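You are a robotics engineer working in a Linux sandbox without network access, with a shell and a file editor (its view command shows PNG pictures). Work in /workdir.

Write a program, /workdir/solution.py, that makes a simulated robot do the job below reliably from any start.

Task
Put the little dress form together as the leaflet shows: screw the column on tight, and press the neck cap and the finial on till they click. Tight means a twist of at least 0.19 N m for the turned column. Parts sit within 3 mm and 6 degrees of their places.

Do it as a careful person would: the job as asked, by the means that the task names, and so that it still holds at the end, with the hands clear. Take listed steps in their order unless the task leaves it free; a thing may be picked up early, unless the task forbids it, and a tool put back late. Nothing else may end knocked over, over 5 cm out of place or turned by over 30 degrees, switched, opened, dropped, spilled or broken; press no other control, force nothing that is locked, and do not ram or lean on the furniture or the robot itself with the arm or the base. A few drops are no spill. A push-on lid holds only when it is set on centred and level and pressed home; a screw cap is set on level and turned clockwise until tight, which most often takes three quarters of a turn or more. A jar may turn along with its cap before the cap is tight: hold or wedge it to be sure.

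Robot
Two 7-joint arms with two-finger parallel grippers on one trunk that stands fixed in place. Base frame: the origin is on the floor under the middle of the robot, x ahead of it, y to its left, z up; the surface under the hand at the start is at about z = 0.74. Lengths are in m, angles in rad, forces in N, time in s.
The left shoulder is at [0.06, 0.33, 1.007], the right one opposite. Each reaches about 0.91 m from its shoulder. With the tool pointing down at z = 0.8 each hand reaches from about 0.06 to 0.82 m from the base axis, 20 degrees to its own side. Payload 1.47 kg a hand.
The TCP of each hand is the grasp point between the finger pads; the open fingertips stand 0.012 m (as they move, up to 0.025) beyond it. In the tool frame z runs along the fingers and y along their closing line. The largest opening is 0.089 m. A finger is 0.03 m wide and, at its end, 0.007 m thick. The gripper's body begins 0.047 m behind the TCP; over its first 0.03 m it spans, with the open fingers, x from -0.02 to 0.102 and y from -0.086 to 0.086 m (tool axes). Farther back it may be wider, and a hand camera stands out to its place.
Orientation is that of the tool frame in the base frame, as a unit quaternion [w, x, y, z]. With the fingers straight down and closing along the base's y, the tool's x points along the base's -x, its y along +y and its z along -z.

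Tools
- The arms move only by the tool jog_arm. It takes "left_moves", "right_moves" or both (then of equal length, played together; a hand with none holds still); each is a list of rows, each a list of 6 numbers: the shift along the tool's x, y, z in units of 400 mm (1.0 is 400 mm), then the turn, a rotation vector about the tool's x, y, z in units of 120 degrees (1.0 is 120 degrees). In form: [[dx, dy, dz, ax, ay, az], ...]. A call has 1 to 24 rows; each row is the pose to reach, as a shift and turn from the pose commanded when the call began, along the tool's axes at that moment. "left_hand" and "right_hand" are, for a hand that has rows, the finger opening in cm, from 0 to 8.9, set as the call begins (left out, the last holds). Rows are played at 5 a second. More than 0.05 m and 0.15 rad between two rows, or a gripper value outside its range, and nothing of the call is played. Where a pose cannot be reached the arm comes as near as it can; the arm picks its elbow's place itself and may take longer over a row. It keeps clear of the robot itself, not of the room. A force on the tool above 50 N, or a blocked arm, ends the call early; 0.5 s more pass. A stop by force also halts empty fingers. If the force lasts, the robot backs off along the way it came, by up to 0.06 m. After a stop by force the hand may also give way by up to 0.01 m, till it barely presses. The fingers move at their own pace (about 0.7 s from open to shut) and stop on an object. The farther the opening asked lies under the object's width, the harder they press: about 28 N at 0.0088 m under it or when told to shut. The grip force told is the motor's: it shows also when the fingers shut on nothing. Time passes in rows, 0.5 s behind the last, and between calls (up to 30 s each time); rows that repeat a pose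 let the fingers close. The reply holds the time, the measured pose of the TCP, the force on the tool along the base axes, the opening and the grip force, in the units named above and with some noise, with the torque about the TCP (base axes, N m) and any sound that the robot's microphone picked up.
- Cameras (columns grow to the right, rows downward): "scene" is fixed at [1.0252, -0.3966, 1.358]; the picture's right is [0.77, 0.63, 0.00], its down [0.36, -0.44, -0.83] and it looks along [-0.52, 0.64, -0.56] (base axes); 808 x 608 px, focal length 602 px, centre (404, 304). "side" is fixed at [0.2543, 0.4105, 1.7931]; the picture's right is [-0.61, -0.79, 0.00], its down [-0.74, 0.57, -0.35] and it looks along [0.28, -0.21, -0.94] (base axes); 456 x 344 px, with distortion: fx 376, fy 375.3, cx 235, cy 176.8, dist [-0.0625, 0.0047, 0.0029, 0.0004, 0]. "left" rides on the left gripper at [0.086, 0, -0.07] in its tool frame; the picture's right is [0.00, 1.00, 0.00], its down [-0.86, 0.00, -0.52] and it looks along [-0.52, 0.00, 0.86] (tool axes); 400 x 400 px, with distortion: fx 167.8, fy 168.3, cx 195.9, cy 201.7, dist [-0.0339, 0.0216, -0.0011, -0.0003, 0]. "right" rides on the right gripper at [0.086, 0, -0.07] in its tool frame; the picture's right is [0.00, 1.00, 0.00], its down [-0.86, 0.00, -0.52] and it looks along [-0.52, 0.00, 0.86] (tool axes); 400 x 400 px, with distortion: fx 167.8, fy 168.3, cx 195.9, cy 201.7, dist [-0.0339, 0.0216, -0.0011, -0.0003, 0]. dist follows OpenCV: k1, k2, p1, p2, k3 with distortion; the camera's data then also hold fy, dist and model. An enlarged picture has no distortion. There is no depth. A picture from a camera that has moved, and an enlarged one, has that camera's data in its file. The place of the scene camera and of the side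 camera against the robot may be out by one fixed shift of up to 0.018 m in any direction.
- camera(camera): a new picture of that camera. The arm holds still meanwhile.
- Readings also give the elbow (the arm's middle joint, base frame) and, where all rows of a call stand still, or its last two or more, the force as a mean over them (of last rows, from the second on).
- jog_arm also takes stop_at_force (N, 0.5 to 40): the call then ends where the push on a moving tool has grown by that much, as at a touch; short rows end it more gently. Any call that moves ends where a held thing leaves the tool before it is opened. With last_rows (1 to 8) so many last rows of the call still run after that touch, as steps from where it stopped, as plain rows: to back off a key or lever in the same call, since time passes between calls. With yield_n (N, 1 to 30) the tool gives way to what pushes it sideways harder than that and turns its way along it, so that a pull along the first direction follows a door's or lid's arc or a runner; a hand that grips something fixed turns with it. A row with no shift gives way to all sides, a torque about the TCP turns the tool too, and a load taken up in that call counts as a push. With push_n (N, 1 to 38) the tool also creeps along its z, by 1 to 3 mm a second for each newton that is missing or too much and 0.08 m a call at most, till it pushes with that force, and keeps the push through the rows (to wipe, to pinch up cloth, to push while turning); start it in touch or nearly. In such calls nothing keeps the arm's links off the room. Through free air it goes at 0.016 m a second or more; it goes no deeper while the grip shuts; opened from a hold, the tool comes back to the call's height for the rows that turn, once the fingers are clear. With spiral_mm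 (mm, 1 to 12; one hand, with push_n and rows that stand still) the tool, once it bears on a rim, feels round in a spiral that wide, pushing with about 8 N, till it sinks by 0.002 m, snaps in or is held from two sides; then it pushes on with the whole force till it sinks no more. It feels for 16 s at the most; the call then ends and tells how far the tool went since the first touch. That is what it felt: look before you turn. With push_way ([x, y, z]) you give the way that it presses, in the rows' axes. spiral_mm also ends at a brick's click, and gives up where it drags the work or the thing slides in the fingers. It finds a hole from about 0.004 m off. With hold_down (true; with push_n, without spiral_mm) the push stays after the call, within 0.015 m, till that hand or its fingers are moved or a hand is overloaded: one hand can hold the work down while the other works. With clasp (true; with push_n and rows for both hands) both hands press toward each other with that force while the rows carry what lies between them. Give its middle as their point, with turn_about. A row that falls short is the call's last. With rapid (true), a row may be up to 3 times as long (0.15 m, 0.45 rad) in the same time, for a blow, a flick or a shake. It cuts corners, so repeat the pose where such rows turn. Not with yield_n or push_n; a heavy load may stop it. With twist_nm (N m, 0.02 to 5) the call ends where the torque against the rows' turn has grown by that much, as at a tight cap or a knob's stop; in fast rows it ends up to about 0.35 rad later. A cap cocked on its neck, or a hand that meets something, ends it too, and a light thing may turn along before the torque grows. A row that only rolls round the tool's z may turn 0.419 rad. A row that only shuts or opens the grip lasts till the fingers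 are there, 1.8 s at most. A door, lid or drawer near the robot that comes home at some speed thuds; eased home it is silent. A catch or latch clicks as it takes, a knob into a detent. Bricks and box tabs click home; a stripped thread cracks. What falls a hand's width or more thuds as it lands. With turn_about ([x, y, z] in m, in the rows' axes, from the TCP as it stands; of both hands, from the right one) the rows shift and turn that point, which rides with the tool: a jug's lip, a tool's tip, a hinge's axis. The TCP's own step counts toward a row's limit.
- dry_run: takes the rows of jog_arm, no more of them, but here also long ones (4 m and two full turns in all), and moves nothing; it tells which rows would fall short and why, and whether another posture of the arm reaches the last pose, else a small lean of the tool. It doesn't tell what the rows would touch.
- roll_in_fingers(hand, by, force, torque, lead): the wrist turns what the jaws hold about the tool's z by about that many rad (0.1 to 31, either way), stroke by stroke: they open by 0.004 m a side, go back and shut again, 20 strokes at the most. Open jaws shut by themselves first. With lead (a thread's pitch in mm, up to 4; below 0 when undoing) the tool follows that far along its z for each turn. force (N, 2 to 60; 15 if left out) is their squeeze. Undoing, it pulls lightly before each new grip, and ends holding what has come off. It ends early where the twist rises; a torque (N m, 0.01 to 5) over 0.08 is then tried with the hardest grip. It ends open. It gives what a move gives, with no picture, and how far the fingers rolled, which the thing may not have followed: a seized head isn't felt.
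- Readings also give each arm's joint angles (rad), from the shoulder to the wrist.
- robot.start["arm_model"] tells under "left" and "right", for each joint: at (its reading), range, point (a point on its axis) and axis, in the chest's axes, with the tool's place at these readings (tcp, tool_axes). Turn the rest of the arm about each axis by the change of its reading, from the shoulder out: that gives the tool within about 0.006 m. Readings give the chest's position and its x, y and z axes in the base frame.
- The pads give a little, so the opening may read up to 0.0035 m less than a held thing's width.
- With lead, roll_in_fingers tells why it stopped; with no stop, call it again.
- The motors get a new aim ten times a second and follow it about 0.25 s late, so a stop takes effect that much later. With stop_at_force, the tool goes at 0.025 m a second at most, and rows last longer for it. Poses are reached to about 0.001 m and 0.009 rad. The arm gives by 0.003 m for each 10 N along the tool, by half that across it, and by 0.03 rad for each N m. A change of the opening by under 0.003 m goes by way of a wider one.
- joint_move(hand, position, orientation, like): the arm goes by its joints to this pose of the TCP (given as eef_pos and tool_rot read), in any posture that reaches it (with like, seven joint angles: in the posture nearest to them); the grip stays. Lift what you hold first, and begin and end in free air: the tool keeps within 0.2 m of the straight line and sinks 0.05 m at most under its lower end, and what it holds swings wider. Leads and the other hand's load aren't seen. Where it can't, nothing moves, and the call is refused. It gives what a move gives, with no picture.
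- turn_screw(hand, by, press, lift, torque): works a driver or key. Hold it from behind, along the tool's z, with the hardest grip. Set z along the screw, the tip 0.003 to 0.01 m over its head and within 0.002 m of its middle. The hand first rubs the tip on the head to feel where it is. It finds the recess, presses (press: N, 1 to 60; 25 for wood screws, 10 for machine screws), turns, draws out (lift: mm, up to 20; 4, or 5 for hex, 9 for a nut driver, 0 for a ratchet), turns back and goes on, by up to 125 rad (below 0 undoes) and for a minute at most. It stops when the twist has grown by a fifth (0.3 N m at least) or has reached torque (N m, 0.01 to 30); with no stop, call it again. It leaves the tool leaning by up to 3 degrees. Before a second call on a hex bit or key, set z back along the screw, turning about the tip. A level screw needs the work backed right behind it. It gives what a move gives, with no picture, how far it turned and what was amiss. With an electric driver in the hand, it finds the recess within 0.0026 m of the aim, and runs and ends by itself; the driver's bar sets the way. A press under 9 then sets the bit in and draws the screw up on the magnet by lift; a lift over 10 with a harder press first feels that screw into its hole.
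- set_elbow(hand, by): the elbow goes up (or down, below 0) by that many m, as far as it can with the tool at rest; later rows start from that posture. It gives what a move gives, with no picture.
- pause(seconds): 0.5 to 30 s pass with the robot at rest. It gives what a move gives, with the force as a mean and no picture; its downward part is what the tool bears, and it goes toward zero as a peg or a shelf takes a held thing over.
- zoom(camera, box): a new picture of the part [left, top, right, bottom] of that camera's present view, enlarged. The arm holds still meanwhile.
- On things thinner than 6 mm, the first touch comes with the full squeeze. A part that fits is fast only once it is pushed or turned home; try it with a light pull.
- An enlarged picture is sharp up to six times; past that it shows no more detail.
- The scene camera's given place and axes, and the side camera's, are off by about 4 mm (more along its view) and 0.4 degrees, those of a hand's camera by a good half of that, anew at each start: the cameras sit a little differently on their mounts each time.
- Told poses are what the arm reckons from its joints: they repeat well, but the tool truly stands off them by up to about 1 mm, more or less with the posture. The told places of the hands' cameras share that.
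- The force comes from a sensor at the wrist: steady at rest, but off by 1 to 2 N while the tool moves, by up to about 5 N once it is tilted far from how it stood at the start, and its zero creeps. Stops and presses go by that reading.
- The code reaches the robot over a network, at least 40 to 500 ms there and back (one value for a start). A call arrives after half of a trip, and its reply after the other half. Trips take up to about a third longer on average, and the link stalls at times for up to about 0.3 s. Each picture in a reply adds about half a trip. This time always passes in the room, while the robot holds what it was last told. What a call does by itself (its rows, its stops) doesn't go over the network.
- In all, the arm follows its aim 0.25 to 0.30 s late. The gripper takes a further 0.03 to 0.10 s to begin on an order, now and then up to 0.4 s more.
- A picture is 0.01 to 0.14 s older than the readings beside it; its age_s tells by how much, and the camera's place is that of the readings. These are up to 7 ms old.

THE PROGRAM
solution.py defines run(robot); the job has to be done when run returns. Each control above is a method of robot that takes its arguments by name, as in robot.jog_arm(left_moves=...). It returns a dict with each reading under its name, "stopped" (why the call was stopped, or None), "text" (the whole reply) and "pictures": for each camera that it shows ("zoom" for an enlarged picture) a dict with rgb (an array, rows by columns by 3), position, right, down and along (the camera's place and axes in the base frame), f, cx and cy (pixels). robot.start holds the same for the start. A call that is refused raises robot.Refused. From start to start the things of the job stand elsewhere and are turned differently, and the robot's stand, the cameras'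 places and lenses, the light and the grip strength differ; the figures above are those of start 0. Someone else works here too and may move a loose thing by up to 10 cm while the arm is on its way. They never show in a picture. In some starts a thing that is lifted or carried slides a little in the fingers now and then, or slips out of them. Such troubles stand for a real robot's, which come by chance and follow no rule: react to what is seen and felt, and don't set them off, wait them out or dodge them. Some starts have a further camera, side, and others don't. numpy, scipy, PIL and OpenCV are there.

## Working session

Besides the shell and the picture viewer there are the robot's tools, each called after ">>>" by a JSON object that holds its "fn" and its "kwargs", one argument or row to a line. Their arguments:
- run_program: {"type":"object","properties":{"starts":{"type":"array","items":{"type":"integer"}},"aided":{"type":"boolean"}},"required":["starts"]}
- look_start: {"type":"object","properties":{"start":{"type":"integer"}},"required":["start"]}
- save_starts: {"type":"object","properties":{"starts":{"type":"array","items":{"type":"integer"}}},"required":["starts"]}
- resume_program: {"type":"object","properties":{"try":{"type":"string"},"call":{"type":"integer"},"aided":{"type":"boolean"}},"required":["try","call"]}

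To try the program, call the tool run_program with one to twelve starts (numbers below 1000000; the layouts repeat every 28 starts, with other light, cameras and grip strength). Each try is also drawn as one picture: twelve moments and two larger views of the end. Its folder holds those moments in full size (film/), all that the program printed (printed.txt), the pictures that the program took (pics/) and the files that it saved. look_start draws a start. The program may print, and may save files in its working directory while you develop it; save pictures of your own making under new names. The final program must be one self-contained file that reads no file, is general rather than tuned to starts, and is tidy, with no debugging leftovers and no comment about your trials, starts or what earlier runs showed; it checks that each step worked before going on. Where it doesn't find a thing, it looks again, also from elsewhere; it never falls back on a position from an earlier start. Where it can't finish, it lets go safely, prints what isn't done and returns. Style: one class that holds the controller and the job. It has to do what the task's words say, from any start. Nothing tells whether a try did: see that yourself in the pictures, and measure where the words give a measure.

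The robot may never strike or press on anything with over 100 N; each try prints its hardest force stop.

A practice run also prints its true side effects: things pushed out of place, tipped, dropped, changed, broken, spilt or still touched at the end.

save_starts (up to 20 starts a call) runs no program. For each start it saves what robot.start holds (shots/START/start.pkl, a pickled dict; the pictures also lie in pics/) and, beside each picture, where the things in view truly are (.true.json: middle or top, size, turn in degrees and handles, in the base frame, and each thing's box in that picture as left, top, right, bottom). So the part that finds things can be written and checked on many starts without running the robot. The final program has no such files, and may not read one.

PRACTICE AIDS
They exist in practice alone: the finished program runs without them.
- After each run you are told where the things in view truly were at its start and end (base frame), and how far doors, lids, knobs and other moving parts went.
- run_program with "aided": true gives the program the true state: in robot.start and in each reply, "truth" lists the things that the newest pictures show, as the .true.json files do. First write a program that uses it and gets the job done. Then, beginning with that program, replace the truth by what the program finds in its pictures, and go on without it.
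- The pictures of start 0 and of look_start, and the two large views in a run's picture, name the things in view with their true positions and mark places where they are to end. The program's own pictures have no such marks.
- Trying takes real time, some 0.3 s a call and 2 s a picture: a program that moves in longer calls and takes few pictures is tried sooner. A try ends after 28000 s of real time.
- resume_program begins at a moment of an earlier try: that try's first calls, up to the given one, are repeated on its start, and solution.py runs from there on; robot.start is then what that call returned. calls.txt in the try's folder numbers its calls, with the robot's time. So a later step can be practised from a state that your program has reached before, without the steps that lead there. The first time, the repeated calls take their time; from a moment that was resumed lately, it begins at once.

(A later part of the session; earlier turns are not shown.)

```bash
cd /workdir && cat src/b_vision.py
```

```text
# ---------------------------------------------------------------- pictures

# Where each material lies in log (red / green, blue / green), reckoned from the mat's own tint.
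TINTS = {
    'mat': [((0, 0), (0.03, 0))],
    'white': [((0.16, 0.13), (0.25, 0.05))],
    'linen': [((0.24, -0.04), (0.33, -0.1))],
    'wood': [((0.39, -0.03), (0.7, -0.4)), ((0.34, -0.16), (0.52, -0.24))],
    'brass': [((0.06, -0.28), (0.25, -1.3)), ((0.17, -0.26), (0.35, -1.3)), ((0.27, -0.28), (0.55, -1.1))],
}

# Parts that may be taken for one another, by the ends of their names.
KINDS = (('torso',), ('foot',), ('column', 'cap'), ('rosette', 'sleeve', 'finial'))

# Sets of places from which the left hand looks over the table: x, y, z, yaw, tilt. The right hand's are their mirror.
SURVEYS = ([(0.52, 0.26, 1.08, 0, 0.17), (0.36, 0.16, 1.06, 0.25, 0.65)],
           [(0.5, 0.08, 1.09, 0, 0.3), (0.55, 0.36, 1.06, -0.5, 0.5), (0.64, 0.2, 1.04, 0, 0.35)])


def tint_of(rgb):
    level = np.log(cv2.GaussianBlur(rgb, (0, 0), 0.8) + 8)
    return level[..., (0, 2)] - level[..., 1:2]


def mat_tint(rgb):
    """The commonest greenish tint of a picture."""
    tint = tint_of(rgb.astype(np.float32)).reshape(-1, 2)
    tint = tint[tint[:, 0] < min(-0.05, np.percentile(tint[:, 0], 10) + 0.08)]
    return np.median(tint, axis=0)


def stitch(tiles):
    """One picture from enlargements that were taken from the same place."""
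    f = tiles[0]['f']
    corners = [(np.array([[0, 0], t['rgb'].shape[1::-1]]) - (t['cx'], t['cy'])) * f / t['f'] for t in tiles]
    low, high = np.min(corners, axis=(0, 1)) + 2, np.max(corners, axis=(0, 1)) - 2
    size = tuple((high - low).astype(int))
    rgb = np.zeros((size[1], size[0], 3), np.uint8)
    for tile, (corner, _) in zip(tiles, corners):
        cv2.warpAffine(tile['rgb'], np.c_[np.eye(2) * f / tile['f'], corner - low], size, rgb,
                       borderMode=cv2.BORDER_TRANSPARENT)
    return dict(tiles[0], rgb=rgb, cx=-low[0], cy=-low[1])


def make_view(picture, mat):
    rgb = picture['rgb'].astype(np.float32)
    tint = tint_of(rgb) - mat
    gaps = {}
    for stuff, stretches in TINTS.items():
        gaps[stuff] = np.inf
        for start, end in np.float32(stretches):
            share = np.clip((tint - start) @ (end - start) / length(end - start) ** 2, 0, 1)
            gaps[stuff] = np.minimum(gaps[stuff], ((tint - start - share[..., None] * (end - start)) ** 2).sum(-1))
    nearest = np.min(list(gaps.values()), axis=0)
    odds = {stuff: np.exp((nearest - gap) / 0.003) for stuff, gap in gaps.items()}
    total = sum(odds.values())
    like = {stuff: odd / total for stuff, odd in odds.items()}
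    smooth = cv2.GaussianBlur(rgb, (0, 0), 0.8)
    grey = smooth.mean(-1)
    light = np.percentile(grey[::4, ::4], 85)
    glare = np.clip((smooth.min(-1) - 195) / 35, 0, 1)
    like['black'] = like['white'] * np.clip(4 - 7 * grey / light, 0, 1)
    like['white'] = np.maximum(like['white'] - like['black'], glare * (1 - like['mat']))
    for stuff, least in (('linen', 0.55), ('brass', 0)):
        like[stuff] = np.maximum(like[stuff], glare * np.clip(3 * cv2.blur(like[stuff], (21, 21)), least, 0.8))
    tones = np.dstack([grey, 2 * (smooth[..., 0] - smooth[..., 1]), smooth[..., 0] + smooth[..., 1] - 2 * smooth[..., 2]])
    return Record(rgb=picture['rgb'], eye=np.array(picture['position']), f=picture['f'],
                  axes=np.c_[picture['right'], picture['down'], picture['along']],
                  middle=np.array([picture['cx'], picture['cy']]), size=np.array(grey.shape[::-1]),
                  like=like, tones=tones / light, hand=[])


def project(view, points):
    local = (points - view.eye) @ view.axes
    return local[..., :2] / np.maximum(local[..., 2:], 1e-3) * view.f + view.middle


def in_picture(view, pixels, margin=2):
    return ((pixels > margin) & (pixels < view.size - 1 - margin)).all(-1)


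def share_in(view, item):
    return in_picture(view, project(view, apply(item.pose, item.points))).mean()


def on_level(view, pixels, height):
    """Where the rays of these pixels meet a level plane."""
    pixels = np.asarray(pixels, float)
    rays = np.concatenate([(pixels - view.middle) / view.f, np.ones_like(pixels[..., :1])], -1) @ view.axes.T
    return view.eye + rays * (height - view.eye[2]) / np.minimum(rays[..., 2:], -1e-3)


def sample(image, pixels):
    return cv2.remap(image, pixels.astype(np.float32), None, cv2.INTER_LINEAR, borderMode=cv2.BORDER_REPLICATE)


def silhouette(polygons, corner, size, scale=1.0):
    mask = np.zeros(tuple(size[::-1]), np.uint8)
    for polygon in polygons:
        fixed = np.clip(np.round((polygon - corner) * scale * 16), -1e6, 1e6).astype(np.int32)
        cv2.fillConvexPoly(mask, cv2.convexHull(fixed), 1, shift=4)
    return mask


def covered(view, things):
    polygons = [project(view, apply(t.pose, p.points)) for t in things for p in t.pieces]
    return silhouette(polygons, 0, view.size)


def hidden(eye, points, things):
    """Which of the points one of the things hides from the eye."""
    blocked = np.zeros(len(points), bool)
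    for item in things:
        back = inverse(item.pose)
        start, rays = apply(back, eye), (points - eye) @ item.pose[:3, :3]
        near = np.flatnonzero(length(np.cross(unit(rays), item.centre - start)) < item.radius)
        for solid in item.pieces if len(near) else ():
            rate = rays[near] @ solid.planes[:, :3].T + 1e-12
            meet = -(solid.planes[:, :3] @ start + solid.planes[:, 3]) / rate
            enter = np.where(rate < 0, meet, 0).max(1)
            blocked[near] |= enter < np.where(rate > 0, meet, 1).min(1)
    return blocked


def edges_of(item, view, others):
    """Points on the outline and rims of a thing that a view should show."""
    corners = [apply(item.pose, p.points) for p in item.pieces]
    pixels = [project(view, c) for c in corners]
    spacing = max(0.6 * MM, item.radius / 40)
    stuffs = [p.stuff for p in item.pieces]
    low = np.maximum(np.vstack(pixels).min(0) - 4, 0)
    size = (np.minimum(np.vstack(pixels).max(0) + 4, view.size) - low).astype(int)
    if size.min() < 4:
        return None
    masks = {stuff: silhouette([p for p, s in zip(pixels, stuffs) if s == stuff], low, size) for stuff in set(stuffs)}
    found = []
    for points, flat, stuff in zip(corners, pixels, stuffs):
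        loop = points[cv2.convexHull(flat.astype(np.float32), returnPoints=False)[:, 0]]
        sides = np.roll(loop, -1, 0) - loop
        spans = length(np.cross(sides, unit(loop - view.eye)))
        ends = np.cumsum(spans)
        at = np.arange(spacing / 2, ends[-1], spacing)
        side = np.searchsorted(ends, at)
        spots = loop[side] + sides[side] * (1 - (ends[side] - at) / spans[side])[:, None]
        out = unit(np.cross(sides[side], spots - view.eye))
        beside = spots + out * (1.8 * length(spots - view.eye) / view.f)[:, None]
        free = sample(masks[stuff], (project(view, beside) - low)[None])[0] == 0
        found.append((spots[free], out[free], stuff, 2 * MM))
    for edge in item.rims:
        every = max(1, round(spacing / length(edge.points[1] - edge.points[0])))
        spots = apply(item.pose, edge.points[::every])
        found.append((spots, unit(np.cross(edge.along[::every] @ item.pose[:3, :3].T, spots - view.eye)), edge.kind, edge.sunk))
    spots, out = (np.vstack([f[k] for f in found]) for k in (0, 1))
    stuff, sunk = (np.concatenate([np.full(len(f[0]), f[k]) for f in found]) for k in (2, 3))
    keep = np.flatnonzero(in_picture(view, project(view, spots)))
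    probes = spots - unit(spots - view.eye) * sunk[:, None] + out * (0.3 * MM * np.isin(stuff, stuffs))[:, None]
    own = keep[stuff[keep] != item.stuff]
    keep = np.setdiff1d(keep, own[hidden(view.eye, probes[own], [item])])
    whole = len(keep)
    screens = [other for other in (*others, *view.hand) if other.name != item.name]
    keep = keep[~hidden(view.eye, probes[keep] + out[keep] * 0.5 * MM, screens)]
    if len(keep) < 8:
        return None
    return Record(spots=spots[keep], out=out[keep], stuff=stuff[keep], spacing=spacing, share=len(keep) / whole)


def find_edges(view, edges, reach):
    """Across each expected edge: where the picture has edges, and how well they suit."""
    pixel = np.median(length(edges.spots - view.eye)) / view.f
    count = int(reach / pixel) + 5
    offsets = np.arange(-count, count + 1) * pixel
    centre = project(view, edges.spots)
    across = project(view, edges.spots + edges.out * pixel) - centre
    lines = centre[:, None] + across[:, None] * np.arange(-count, count + 1)[:, None]
    aside = unit(across[:, None, ::-1] * [1, -1]) * 1.5
    profile = sum(sample(view.tones, lines + k * aside) for k in (-1, 0, 1)) / 3
    slope = length(np.gradient(profile, axis=1))
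    bands = edges.stuff == 'band'
    red = profile[bands, :, 1] - 0.7 * profile[bands, :, 2]
    half = int(0.7 * MM / pixel) + 2
    slope[bands] = 0.5 * np.maximum(red - (np.roll(red, half, 1) + np.roll(red, -half, 1)) / 2, 0)
    before, after = np.roll(slope, 1, 1), np.roll(slope, -1, 1)
    place = offsets + pixel * np.clip((after - before) / (4 * slope - 2 * before - 2 * after + 1e-9), -0.5, 0.5)
    worth = (slope > before) & (slope >= after) & in_picture(view, lines)
    worth = worth * slope ** 2 / (slope ** 2 + 0.03 ** 2)
    worth[:, :4] = worth[:, -4:] = 0
    for stuff in set(edges.stuff):
        rows = edges.stuff == stuff
        if stuff in view.like:
            like = cv2.blur(sample(view.like[stuff], lines[rows]), (3, 1))
            inside, beyond = np.roll(like, 3, 1), np.roll(like, -3, 1)
            worth[rows] *= 0.1 + inside * (0.9 - 0.6 * beyond)
    return place, worth, pixel


def leeway(shift, twist, axes=np.eye(3)):
    """How firmly a pose is known, from its spreads along and about the given axes."""
    both = np.kron(np.eye(2), axes[:3, :3])
    spreads = np.r_[np.broadcast_to(shift, 3) * MM, np.broadcast_to(twist, 3) * DEG]
    return both @ np.diag(spreads ** -2.0) @ both.T


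def fit(item, pose, views, firmness, others=(), reach=4 * MM, slack=0.25 * MM, pivot=None):
    """Move a model from a first guess till its edges lie on those in the views."""
    pivot = item.centre if pivot is None else pivot
    moved = np.zeros(6)
    for span in (reach, max(reach / 2.5, 2 * slack), 2 * slack):
        centre, rows = apply(pose, pivot), []
        for view in views:
            edges = edges_of(posed(item, pose), view, others)
            if edges:
                place, worth, pixel = find_edges(view, edges, 1.5 * span)
                lever = np.c_[edges.out, np.cross(edges.spots - centre, edges.out)]
                rows.append((lever, place, worth, np.hypot(slack, 0.6 * pixel), edges))
        if not rows:
            return Record(pose=pose, score=0.0, merit=0.0, seen=0.0)
        step = np.zeros(6)
        for width in span * np.array([0.7, 0.6, 0.5, 0.4, 0.3]):
            matrix, pull, support = firmness.copy(), -firmness @ moved, []
            for lever, place, worth, noise, edges in rows:
                weights = worth * np.exp(-0.5 * ((place - (lever @ step)[:, None]) / max(width, 1.5 * noise)) ** 2)
                best = np.arange(len(place)), weights.argmax(1)
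                support.append(weights[best])
                weighed = lever.T * weights[best] * min(1, edges.spacing / (8 * MM)) / noise ** 2
                matrix, pull = matrix + weighed @ lever, pull + weighed @ place[best]
            step = np.linalg.solve(matrix, pull)
        pose, moved = shifted(turned(pose, step[3:], centre), step[:3]), moved + step
        support, outline = np.concatenate(support), np.concatenate([row[4].stuff == item.stuff for row in rows])
        result = Record(pose=pose, score=support.mean(), merit=support.sum() / (0.4 + 0.6 * outline).sum(),
                        seen=max(row[4].share for row in rows))
    return result


def match(item, poses, view, others, radius):
    """Slide each pose, on its level, to where its silhouette best covers the thing's material."""
    centre = apply(poses[0], item.centre)
    pixel = length(centre - view.eye) / view.f
    scale = min(1.0, pixel / max(0.7 * MM, item.radius / 40))
    half = (1.25 * (radius + item.radius) + 6 * MM) / pixel
    corner, size = project(view, centre) - half, np.full(2, int(2 * half * scale))
    window = np.c_[np.eye(2), -corner] * scale
    clear = cv2.warpAffine(1 - covered(view, [*others, *view.hand]), window, tuple(size)).astype(np.float32)
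    like = cv2.warpAffine(view.like[item.stuff], window, tuple(size)) * clear
    reach, found = max(1, int(radius / pixel * scale)), []
    for pose in poses:
        mask = silhouette([project(view, apply(pose, p.points)) for p in item.pieces], corner, size, scale)
        mask = mask[reach:-reach, reach:-reach].astype(np.float32)
        border = cv2.dilate(mask, np.ones((9, 9))) - mask
        x, y = cv2.minMaxLoc(cv2.matchTemplate(like - 0.4 * clear, mask - 0.2 * border, cv2.TM_CCORR))[3]
        under = np.s_[y:y + len(mask), x:x + len(mask)]
        whole = (mask * (0.2 + 0.8 * clear[under]) + border * like[under]).sum() + 1
        middle = apply(pose, item.centre)
        there = on_level(view, project(view, middle) + (np.array([x, y]) - reach) / scale, middle[2])
        found.append(Record(pose=shifted(pose, there - middle), overlap=(mask * like[under]).sum() / whole))
    return sorted(found, key=lambda f: -f.overlap)


def blobs(view, stuff, others, table):
    """Patches of one material on the table that the known things do not explain: middle and area of each."""
    known = cv2.dilate(covered(view, [*others, *view.hand]), np.ones((7, 7)))
    spots = on_level(view, np.dstack(np.meshgrid(*map(np.arange, view.size))), TABLE)[..., :2]
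    within = ((spots > table[0]) & (spots < table[1])).all(-1)
    mask = np.uint8((cv2.blur(view.like[stuff], (3, 3)) > 0.45) & (known == 0) & within)
    _, _, facts, middles = cv2.connectedComponentsWithStats(cv2.morphologyEx(mask, cv2.MORPH_CLOSE, np.ones((5, 5))))
    return [(middle, fact[cv2.CC_STAT_AREA]) for middle, fact in zip(middles[1:], facts[1:])]


# The table's top as a grid of cells, for a map of where the mat shows.
CELL = 4 * MM
CELLS = np.dstack([*np.mgrid[0.2:1.2:CELL, -0.9:0.9:CELL], np.full((250, 450), TABLE)])


def mat_map(views):
    shown = np.zeros(CELLS.shape[:2], np.float32)
    for view in views:
        pixels = project(view, CELLS)
        usable = in_picture(view, pixels) & (pixels[..., 1] < view.middle[1] + 0.3 * view.f)
        shown = np.maximum(shown, sample(view.like['mat'], pixels) * usable)
    return shown


def find_patch(mat, low, high, yaws, open_behind=False):
    """The pose at which a rectangle best covers a gap in the mat's map, with mat round it."""
    count = int((length(np.maximum(abs(low), abs(high))) + 0.02) / CELL)
    grid = np.dstack(np.mgrid[-count:count + 1, -count:count + 1]) * CELL
    best = Record(score=-1)
    for yaw in yaws:
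        local = grid @ turn(Z * yaw)[:2, :2]
        out = np.maximum(low - local, local - high).max(-1)
        inner, border = out < 0, (out > 0) & (out < 0.016) & ~(open_behind & (local[..., 1] > high[1]))
        _, score, _, at = cv2.minMaxLoc(cv2.matchTemplate(mat, np.float32(border / border.sum() - inner / inner.sum()),
                                                          cv2.TM_CCORR))
        if score > best.score:
            best = Record(score=score, pose=frame(CELLS[at[1] + count, at[0] + count], turn(Z * yaw)))
    return best


def apart(item, first, second):
    """The angle between two attitudes of a part, leaving aside turns that do not show."""
    if item.ways is None:
        along = first[:3, 2] @ second[:3, 2]
        return np.arccos(np.clip(abs(along) if item.either_end else along, -1, 1))
    twins = (np.eye(3), np.diag([-1, -1, 1]))[:1 if item.stuff == 'linen' else 2]
    return min(length(turn_of(first[:3, :3] @ twin @ second[:3, :3].T)) for twin in twins)


def lean_of(pose):
    return np.arccos(np.clip(pose[2, 2], -1, 1))


def middle_of(item):
    return apply(item.pose, item.centre)


def cell_of(points):
    return tuple(np.moveaxis(np.clip(np.round((points - CELLS[0, 0])[..., :2] / CELL), 0, np.subtract(CELLS.shape[:2], 1)), -1, 0)
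                 .astype(int))


# ---------------------------------------------------------------- arms

SIDES = {'left': 1, 'right': -1}
REACH = 0.632        # from shoulder to wrist
LIFT = 25 * MM       # how far a part is lifted before it is carried
HOVER = 12 * MM      # how far over its mouth a part is lined up
STANDOFF = 40 * MM   # how far back the hand waits before it goes round a part
SLACK = 14 * MM      # how much wider than a part the fingers open
AMPLE = 30 * MM      # room beyond which more is of no use
TIGHT = 0.26         # the twist at which the column is left, in N m


def aimed(place, yaw, lean=(0, 0)):
    """A tool pose: fingers down and camera toward yaw, then leant about a level axis."""
    return frame(place, turn((*lean[:2], 0)) @ turn(Z * yaw) @ np.diag([1, -1, -1]))


def yaw_of(tools):
    x, z = tools[..., :3, 0], tools[..., :3, 2]
    return heading(x + z * x[..., 2:] / np.maximum(1 - z[..., 2:], 1e-6))


def backed(tool, by):
    return shifted(tool, -by * tool[:3, 2])


def wrist_of(tools, shoulder):
    place, z = tools[..., :3, 3], tools[..., :3, 2]
    out = (place - shoulder) * (1, 1, 0)
    return place - 0.247 * z - 0.076 * unit(out - z * (out * z).sum(-1, keepdims=True))


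def elbow_of(wrist, shoulder):
    """Where the elbow is when it stands as high as it can."""
    span, line = length(wrist - shoulder), unit(wrist - shoulder)
    along = min((span ** 2 + 0.298 ** 2 - 0.351 ** 2) / (2 * span), 0.298)
    return shoulder + along * line + np.sqrt(0.298 ** 2 - along ** 2) * unit(Z - line * line[2])


def off_line(points, start, end):
    share = np.clip((points - start) @ (end - start) / length(end - start) ** 2, 0, 1)
    return length(points - start - share[..., None] * (end - start))


def strain(tools, shoulder):
    """How awkward tool poses are for the arm; without end where they are beyond it."""
    tilt = np.arccos(np.clip(-tools[..., 2, 2], -1, 1))
    roll = abs(wrap(yaw_of(tools) - heading(tools[..., :3, 3] - shoulder)))
    stretch = length(wrist_of(tools, shoulder) - shoulder)
    camera_low = np.maximum(-tools[..., 2, 0], 0)
    cost = 0.6 * tilt + 1.2 * tilt ** 2 + 2 * camera_low ** 2 + 0.06 * roll ** 2 + ramp(stretch, REACH - 0.03, REACH) * 0.4
    return np.where((stretch < REACH) & (stretch > 0.2) & (tilt < 61 * DEG) & (roll < 2.8 - 0.5 * tilt), cost, np.inf)


def between(start, goal, step):
    """Tool poses from one stance to another; a stance is place, lean and yaw."""
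    change = goal - start
    count = int(max(length(change[:3]) / step, (length(change[3:5]) + abs(change[5])) / 0.135)) + 1
    return [aimed(stance[:3], stance[5], stance[3:5]) for stance in np.linspace(start, goal, count + 1)[1:]]


def crowding(room):
    """What it costs to work with so little room."""
    return np.inf if room < 3 * MM else max(1.5 - room / (10 * MM), 0) ** 2


def distance_to(model, pose, points):
    local = apply(inverse(pose), points)
    local = local[((local > model.low - AMPLE) & (local < model.high + AMPLE)).all(1)]
    return outside(model, local).min(initial=AMPLE)


def cloud_of(things):
    return np.vstack([np.empty((0, 3)), *(apply(item.pose, item.cloud) for item in things)])


def holds_on(item, pitch):
    """Tool poses in a part's frame, closing along its y at this pitch, with what each costs for its small grip."""
    axes, tip, found = turn(Y * pitch) @ np.diag([-1, 1, -1]), finger_reach(item.width), []
    for line, aside, depth in product(item.grips, (0, -5, 5, -10, 10), (-4, -1, 1, 2.5, 4, 6, 8, 11, 15, 20)):
        middle = line.mean(0)
        tool = frame(middle - axes @ (aside * MM, 0, tip - depth * MM), axes)
        x, _, z = apply(inverse(tool), line).T
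        inside = np.minimum(14.8 * MM - abs(x), tip - 1.1 * MM - z)
        pad = ramp(inside, 0, 1.5 * MM).mean() * length(line[-1] - line[0])
        if pad > 3 * MM and distance_to(make_hand(item.width + 5 * MM), tool, item.cloud) > 1.2 * MM:
            lever = abs(middle[0]) / 0.1 + 0.3 * (middle[0] * axes[0, 0] > 0)
            found.append((8 * MM / pad + abs(aside) / 25 + abs(depth) / 80 + lever, tool))
    return found
```

```bash
cd /workdir && cat src/c_moving.py src/d_planning.py
```

```text
# ---------------------------------------------------------------- the job

class Setback(Exception):
    """A step did not go as it should."""


class DressFormJob:

    def __init__(self, robot):
        start = robot.start
        self.robot, self.readings, self.heard = robot, dict(start), ''
        self.shoulders = {hand: np.add(start['chest position'], start['arm_model'][hand]['point'][0]) for hand in SIDES}
        self.cameras = {}
        for hand in SIDES:
            picture = start['pictures'][hand]
            pose = frame(picture['position'], np.c_[picture['right'], picture['down'], picture['along']])
            self.cameras[hand] = Record(lens=picture, mount=inverse(self.tool(hand)) @ pose, error=np.zeros(3), mat=None)
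        self.parts, self.boards, self.leaflet = make_parts(), make_boards(), make_leaflet()
        self.table = np.array([[0.3, -0.6], [1.1, 0.6]])
        self.hand = 'left'    # the hand at work
        self.held = None      # the part in that hand
        self.hold = None      # that part's pose in the tool frame
        self.site = None      # where the studded foot is to stand
        self.placed = 0       # how many parts are together
        self.refusals = []    # grasps that came to nothing

    # ------------------------------------------------------------ readings and moves

    def call(self, name, **arguments):
        reply = getattr(self.robot, name)(**arguments)
        self.readings.update(reply)
        self.heard += ''.join(line for line in reply['text'].splitlines() if 'heard' in line)
        return reply

    def read(self, name, hand=None):
        return np.array(self.readings[f'{hand or self.hand}_{name}'])

    def tool(self, hand=None):
        axes = Rotation.from_quat(np.roll(self.read('tool_rot', hand), -1)).as_matrix()
        return frame(self.read('eef_pos', hand), axes)

    def opening(self):
        return round(float(self.read('grip_width')), 4)

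    def stance(self, tool=None):
        """Place, lean and yaw of a pose, or of the hand as it is; the yaw is counted as the wrist has to roll."""
        wound = 0 if tool is not None else self.read('joint angles')[6] * SIDES[self.hand]
        tool = self.tool() if tool is None else tool
        middle = heading(tool[:3, 3] - self.shoulders[self.hand]) + wound
        return np.r_[tool[:3, 3], swing(-Z, tool[:3, 2])[:2], middle + wrap(yaw_of(tool) - middle)]

    def send(self, steps, width=None, **options):
        """One call that takes the hand by these shifts and turns; tells why it stopped, if it did."""
        options[self.hand + '_moves'] = (np.array(steps) / np.repeat((0.4, 120 * DEG), 3)).tolist()
        if width is not None:
            options[self.hand + '_hand'] = float(np.clip(width * 100, 0, 8.9))
        stopped = self.call('jog_arm', **options)['stopped']
        if self.held:
            self.held.pose = self.tool() @ self.hold
            if self.opening() < 0.4 * self.held.width:
                lost, self.held = self.held, None
                raise Setback(f'the {lost.name} slipped out of the fingers')
        return stopped

    def jog(self, poses, width=None, **options):
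        return self.send([np.r_[step[:3, 3], turn_of(step)] for step in inverse(self.tool()) @ np.array(poses)], width, **options)

    def roll(self, by, step, **options):
        """Roll the tool about its own z; seen from behind, above zero is clockwise."""
        return self.send([(0, 0, 0, 0, 0, angle) for angle in np.linspace(0, by, int(abs(by) / step) + 2)[1:]], **options)

    def play(self, poses, width=None):
        """Go through poses in free air."""
        for first in range(0, len(poses), 20):
            some = poses[first:first + 20]
            stopped = self.jog(some, None if first else width)
            miss = inverse(self.tool()) @ some[-1]
            if stopped or length(miss[:3, 3]) > 10 * MM or length(turn_of(miss)) > 0.06:
                raise Setback(f'the {self.hand} hand did not get there: {stopped or "out of reach"}')

    def line(self, goal, step):
        start, end = self.stance(), self.stance(goal)
        end[5] = start[5] + wrap(end[5] - start[5])
        return between(start, end, step)

    def move(self, goal, width=None, step=0.025):
        """A short, straight move."""
        self.play(self.line(goal, step), width)

    def move_exactly(self, goal):
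        for _ in range(3):
            self.move(goal)
            miss = inverse(self.tool()) @ goal
            if length(miss[:3, 3]) < 0.35 * MM and length(turn_of(miss)) < 0.004:
                break

    def feel(self, goal, force, step=2.5 * MM):
        """Creep straight toward a pose; tells whether something stopped the hand on the way."""
        poses = self.line(goal, step)
        return any(self.jog(poses[first:first + 24], stop_at_force=force) for first in range(0, len(poses), 24))

    def set_fingers(self, width):
        self.send([np.zeros(6)], width)

    def raise_elbow(self):
        shoulder = self.shoulders[self.hand]
        if length(self.read('elbow') - elbow_of(wrist_of(self.tool(), shoulder), shoulder)) > 0.06:
            self.call('set_elbow', hand=self.hand, by=0.15)

    def travel(self, goal, width=None):
        """Go to a pose by a way that is clear."""
        for leg in self.route(goal, max(width or 0, self.opening())):
            self.play(leg, width)
            width = None
        self.raise_elbow()

    def rest_of(self, hand):
        return aimed((0.35, 0.33 * SIDES[hand], 1.09), 0)

    def use(self, hand):
        """Set this hand to work, with the other one out of the way."""
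        if hand != self.hand:
            self.travel(self.rest_of(self.hand))
            self.hand = hand

    # ------------------------------------------------------------ room, routes and grasps

    def room(self, hand, tools, width, points, hold=None):
        """The least room that an arm, and the held part at this hold, has in any of these poses.

        Things count by the points on them. The mat and the boards are known more exactly, so room over them counts threefold.
        """
        model, shoulder, least = make_hand(round(width, 3)), self.shoulders[hand], AMPLE
        tall = points[points[:, 2] > TABLE + 0.1]
        for tool in tools:
            for shape, pose in [(model, tool)] + ([] if hold is None else [(self.held, tool @ hold)]):
                corners = apply(pose, shape.cloud if shape is model else shape.points)
                least = min(least, 3 * (corners[:, 2] - self.floor(corners, 4 * MM)).min(),
                            corners[:, 1].min() - self.table[0, 1], self.table[1, 1] - corners[:, 1].max())
                if least > 0:
                    least = min(least, distance_to(shape, pose, points))
            wrist = wrist_of(tool, shoulder)
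            least = min(least, off_line(tall, wrist, elbow_of(wrist, shoulder)).min(initial=1) - 0.07,
                        min(wrist[1] - self.table[0, 1], self.table[1, 1] - wrist[1]) - 0.07)
            if least <= 0:
                break
        return least

    def drawn_in(self, stance):
        """A stance, drawn toward the shoulder as far as it takes to be in reach."""
        shoulder, stance = self.shoulders[self.hand], stance.copy()
        for _ in range(40):
            if length(wrist_of(aimed(stance[:3], stance[5], stance[3:5]), shoulder) - shoulder) < REACH + 4 * MM:
                break
            stance[:2] -= 5 * MM * unit(stance[:2] - shoulder[:2])
        return stance

    def route(self, goal, width):
        """Legs that lead up, across and down to a pose, as low as leaves room."""
        start, end = self.stance(), self.stance(goal)
        points, hold = cloud_of(self.known()), self.hold if self.held else None
        at_ends = min(self.room(self.hand, [tool], width, points, hold) for tool in (self.tool(), goal))
        aside, lowest, best = np.r_[unit(np.cross(end[:3] - start[:3], Z)), 0, 0, 0], max(start[2], end[2]), None
        rises = np.arange(0, max(1.14 - lowest, 0.05), 0.02)
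        for rise, detour in sorted(product(rises, (0, 0.08, -0.08, 0.16, -0.16)), key=lambda way: way[0] + abs(way[1])):
            tops = [np.r_[stance[:2], lowest + rise, stance[3:]] for stance in (start, end)]
            tops[1:1] = [(tops[0] + tops[1]) / 2 + aside * detour] if detour else []
            corners = [start, *map(self.drawn_in, tops), end]
            legs = [between(a, b, 0.02) for a, b in zip(corners, corners[1:])]
            spare = self.room(self.hand, legs[0][-1:] + sum(legs[1:-1], []), width, points, hold) - 20 * MM
            if best is None or spare > best[0]:
                spare = min(spare, self.room(self.hand, legs[0] + legs[-1], width, points, hold) - min(at_ends - MM, 5 * MM))
                best = max(best or (-1,), (spare, corners), key=lambda way: way[0])
            if best[0] >= 0:
                break
        if best[0] < -14 * MM:
            raise Setback(f'the {self.hand} hand has no clear way')
        return [between(a, b, 0.04) for a, b in zip(best[1], best[1][1:]) if length(b - a) > MM]

    def viewpoint(self, point, like, distance):
        """A tool pose, as like the given one as may be, from which the camera looks down on a point."""
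        stance, mount, shoulder = self.stance(like), self.cameras[self.hand].mount, self.shoulders[self.hand]
        out, options = unit((point - shoulder) * (1, 1, 0)), []
        for spin, share, back, side, far in product((0, 0.7, -0.7, 1.5, -1.5), (1, 0.5, 0), (0, 0.3, 0.6, -0.3),
                                                    (0, 0.3, -0.3), (1, 1.3, 1.7, 2.3)):
            axes = aimed(point, stance[5] + spin, stance[3:5] * share)[:3, :3]
            ray = unit(back * out + side * np.cross(Z, out) - Z)
            tool = frame(point - ray * distance * far - axes @ mount[:3, 3], axes)
            x, y, z = ray @ axes
            if -0.12 < -x / z < 0.65 and abs(y / z) < 0.5 and np.isfinite(strain(tool, shoulder)):
                options.append((0.5 * abs(spin) + 0.3 * (1 - share) + 1.5 * np.hypot(back, side) + far, tool))
        points, hold = cloud_of(self.known()), self.hold if self.held else None
        marks = point + 6 * MM * np.array([X, -X, Y, -Y]) + Z * 2 * MM
        for _, tool in sorted(options, key=lambda option: option[0]):
            load = [posed(self.held, tool @ hold)] if self.held else []
            if not hidden((tool @ mount)[:3, 3], marks, self.known() + load).any() and \
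                    self.room(self.hand, [tool], self.opening(), points, hold) > 18 * MM:
                return tool
        raise Setback(f'the {self.hand} hand has nowhere to look from')

    def placing(self, hand, item, hold, aim):
        """The cheapest of an aim's poses for a part in this hold: cost and pose."""
        tools = aim.poses @ inverse(hold)
        costs = aim.costs + np.maximum(*(strain(frame(Z * up) @ tools, self.shoulders[hand]) for up in (0, aim.rise)))
        costs[-tools[:, 2, 2] < np.cos(aim.tilt)] = np.inf
        best = np.inf, None
        for k in np.argsort(costs):
            if costs[k] >= best[0]:
                break
            ways = [([shifted(tools[k], Z * up) for up in (0, aim.rise / 2, aim.rise)], item.width + 4 * MM),
                    ([backed(tools[k], by) for by in (0, STANDOFF / 2, STANDOFF)], item.width + SLACK)]
            room = min(min(self.room(hand, way, width, aim.around), 3 * self.room(hand, way, width, aim.stand))
                       for way, width in ways)
            best = min(best, (costs[k] + crowding(room), aim.poses[k]), key=lambda option: option[0])
        return best

    def grasp_options(self, item, cants):
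        """Every grasp that an arm can reach, cheapest first. Cant is a tilt across the pads that the part gives way to."""
        flip = turned(np.eye(4), X * np.pi, item.centre)
        spins = (0, np.pi) if 'foot' in item.name else heading(item.pose[2]) + np.arange(24) * 15 * DEG
        options = []
        for pitch in np.arange(-180, 180, 7.5) * DEG:
            holds = None
            for pose, spin, cant in product([item.pose, item.pose @ flip][:1 + item.either_end], spins, cants):
                spun = frame(axes=turn(Z * spin))
                base = turned(pose @ spun, (pose @ spun)[:3, :3] @ turn(Y * pitch) @ X * cant, apply(pose, item.grips[0].mean(0) * Z))
                if base[2, :3] @ turn(Y * pitch) @ Z < 0.48:
                    continue
                if holds is None:
                    holds = holds_on(item, pitch)
                if not holds:
                    break
                tools = base @ np.array([tool for _, tool in holds])
                for hand, shoulder in self.shoulders.items():
                    costs = np.maximum(strain(tools, shoulder), strain(frame(Z * 2 * LIFT) @ tools, shoulder))
                    costs += 3 * abs(cant) + 0.25 * (hand != self.hand) + 2 * tools[:, 2, 1] ** 2
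                    options += [Record(cost=costs[k] + holds[k][0], hand=hand, tool=tools[k],
                                       hold=inverse(holds[k][1] if item.ways is None else spun @ holds[k][1]))
                                for k in np.flatnonzero(np.isfinite(costs))]
        return sorted(options, key=lambda option: option.cost)

    def grasp(self, item, aim, cants=(0,), ignore=()):
        """The best grasp by which a part can be taken to an aim, if there is one."""
        around, own = cloud_of(self.known(item, *ignore)), cloud_of([item])
        best, placings = Record(cost=np.inf), {}
        for option in self.grasp_options(item, cants):
            if option.cost + aim.costs.min() >= best.cost:
                break
            key = option.hand, option.hold.round(4).tobytes()
            way = [backed(option.tool, by) for by in (0, STANDOFF / 2, STANDOFF)]
            if option.cost + placings.get(key, (0,))[0] >= best.cost:
                continue
            room = self.room(option.hand, [option.tool, shifted(option.tool, Z * LIFT)], item.width, around)
            if room > 3 * MM:
                room = min(room, self.room(option.hand, way, item.width + SLACK, around),
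                           4 * self.room(option.hand, way, item.width + SLACK, own))
            option.cost += crowding(room) + sum(1.5 for hand, tool in self.refusals if hand == option.hand and
                                                length(tool[:3, 3] - option.tool[:3, 3]) < 0.03 and
                                                length(turn_of(inverse(tool) @ option.tool)) < 0.5)
            if option.cost < best.cost:
                if key not in placings:
                    placings[key] = self.placing(option.hand, item, option.hold, aim)
                option.cost += placings[key][0]
                best = min(best, option, key=lambda grasp: grasp.cost)
        return best if np.isfinite(best.cost) else None

    # ------------------------------------------------------------ where parts are to go

    def aim(self, item, poses, rise, costs=0.0, tilt=np.pi / 2, seat=False):
        """Poses at which a part may be put from so far above, with what stands round them."""
        stand = self.parts[:self.placed] if seat else []
        return Record(poses=np.array(poses), costs=np.zeros(len(poses)) + costs, rise=rise, tilt=tilt, seat=seat,
                      stand=cloud_of(stand), around=cloud_of(self.known(item, *stand)))

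    def seat_of(self, item, yaw):
        if item.guide is None:
            return frame(self.site[:3, 3], turn(Z * yaw))
        guide = self.parts[item.guide]
        return frame(apply(guide.pose, Z * guide.high[2]) + Z * (item.seat - guide.seat - guide.high[2]), turn(Z * yaw))

    def aim_at_seat(self, item):
        along = heading((self.parts[0].pose if self.placed else self.site)[:3, 0])
        yaws = np.arange(24) * 15 * DEG if item.ways is None else along + item.ways
        return self.aim(item, [self.seat_of(item, yaw) for yaw in yaws], item.mouth - item.seat + HOVER + 10 * MM,
                        tilt=4 * DEG if item.joint == 'thread' else np.pi / 2, seat=True)

    def space(self, things):
        """For each cell of the table, how far it is from these things and from the table's edge."""
        free = np.uint8(((CELLS[..., :2] > self.table[0]) & (CELLS[..., :2] < self.table[1])).all(-1))
        for item in things:
            cv2.fillConvexPoly(free, cv2.convexHull(np.int32(np.c_[cell_of(apply(item.pose, item.points))[::-1]])), 0)
        return cv2.distanceTransform(free, cv2.DIST_L2, 5) * CELL

    def trouble(self, item, places, sites):
        """How awkward it is to bring a part from places to a stand at sites, and how much nearer it is than is good."""
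        height = TABLE + item.mouth + item.high[2] + 0.29 - self.shoulders['left'][2]
        limit, fetches, brings = 0.076 + np.sqrt(REACH ** 2 - height ** 2), [], []
        for shoulder in self.shoulders.values():
            to_part, to_site = (places - shoulder)[..., :2], (sites - shoulder)[..., :2]
            behind = ramp(length(to_part) - length(to_site), -0.1, 0)
            in_line = ramp(abs(np.sin(heading(to_part) - heading(to_site))) * length(to_site), 0.15, 0.11)
            fetches.append(1.5 * ramp(length(to_part), 0.64, 0.8) + 9 * ramp(length(to_part), 0.82, 0.88) +
                           4 * behind * in_line * (item.joint == 'snap'))
            brings.append(np.maximum(length(to_site) - limit + 0.03, 0) ** 2 / 0.05 ** 2)
        direct = np.minimum(*(fetch + bring for fetch, bring in zip(fetches, brings)))
        keep = 0.135 if item.stuff == 'linen' else 0.1 if item.joint == 'snap' else 0.06
        return np.minimum(direct, np.minimum(*fetches) + np.minimum(*brings) + 2.5), keep - length((places - sites)[..., :2])

    def choose_site(self):
        """Where the stand is best built, and which parts are in the way there."""
        foot, spots = self.parts[0], CELLS[::2, ::2].reshape(-1, 3)
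        spots = spots[(spots[:, 0] > self.table[0, 0]) & (spots[:, 0] < 0.75) & (abs(spots[:, 1]) < 0.3)]
        sites = np.array([(*spot, yaw) for spot, yaw in product(spots, np.arange(12) * 15 * DEG)] +
                         [(*foot.pose[:2, 3], TABLE, heading(foot.pose[:3, 0]))])
        ways = sites[:, 3:] + np.arange(4) * np.pi / 2
        arms = np.stack([np.cos(ways), np.sin(ways), 0 * ways], -1)[:, :, None] * np.linspace(0.01, 0.07, 6)[:, None]
        under = cell_of(sites[:, None, :3] + arms.reshape(len(sites), -1, 3))
        clear = self.space([item for item in (*self.boards, self.leaflet) if item.pose is not None])[under].min(1) - 9 * MM
        cost, blocked = 50 * (clear < 7 * MM) + ramp(clear, 25 * MM, 7 * MM), []
        cost[-1] += 50 * (lean_of(foot.pose) > 1.5 * DEG) - 1.5
        cost += self.trouble(foot, middle_of(foot), sites[:, :3])[0]
        loose = [item for item in self.parts[1:] if item.pose is not None]
        for item in loose:
            trouble, too_near = self.trouble(item, middle_of(item), sites[:, :3])
            too_near = np.maximum(too_near, 22 * MM - self.space([item])[under].min(1))
            cost += trouble + ramp(too_near, -25 * MM, 0) + (too_near > 0) * (2.5 if item.joint == 'snap' else 1.5)
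            blocked.append(too_near > 0)
        best = cost.argmin()
        self.site = frame(sites[best, :3], turn(Z * sites[best, 3]))
        return [item for item, near in zip(loose, blocked) if near[best]]

    def aim_aside(self, item, rests=(0,)):
        """Free places on the mat from which a part can well be taken to the stand."""
        stand = [posed(foot, self.site @ frame(axes=turn(Z * foot.ways[0]))) for foot in self.parts[:2]]
        others = self.known(item)
        own = length(item.points[:, :2]).max() if rests == (0,) else item.radius
        clear = self.space([*others, *(foot for foot in stand if foot.name != item.name)]) - own
        trouble, too_near = self.trouble(item, CELLS, self.site[:3, 3])
        tall = self.space([other for other in others if apply(other.pose, other.points)[:, 2].max() > TABLE + 0.08])
        cost = trouble + 9 * ramp(clear, 20 * MM, 8 * MM) + 2 * ramp(clear, 60 * MM, 15 * MM) + 2 * length(CELLS - middle_of(item))
        cost += 2 * ramp(too_near, -40 * MM, 0) + 9 * (too_near > 0) + 1.5 * ramp(tall, 0.12, 0.05)
        cost += 0.6 * sum(ramp(length((CELLS - shoulder)[..., :2]), 0.62, 0.8) for shoulder in self.shoulders.values())
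        cost[clear < 8 * MM] = np.inf
        poses, costs = [], []
        for _ in range(4):
            cell = np.unravel_index(cost.argmin(), cost.shape)
            for yaw, rest in product(np.arange(12) * 30 * DEG, rests):
                poses.append(self.settled(item, turn(Z * yaw) @ turn(Y * rest), CELLS[cell]))
                costs.append(cost[cell])
            cost[length(CELLS - CELLS[cell]) < 0.08] = np.inf
        return self.aim(item, poses, LIFT, costs)
```

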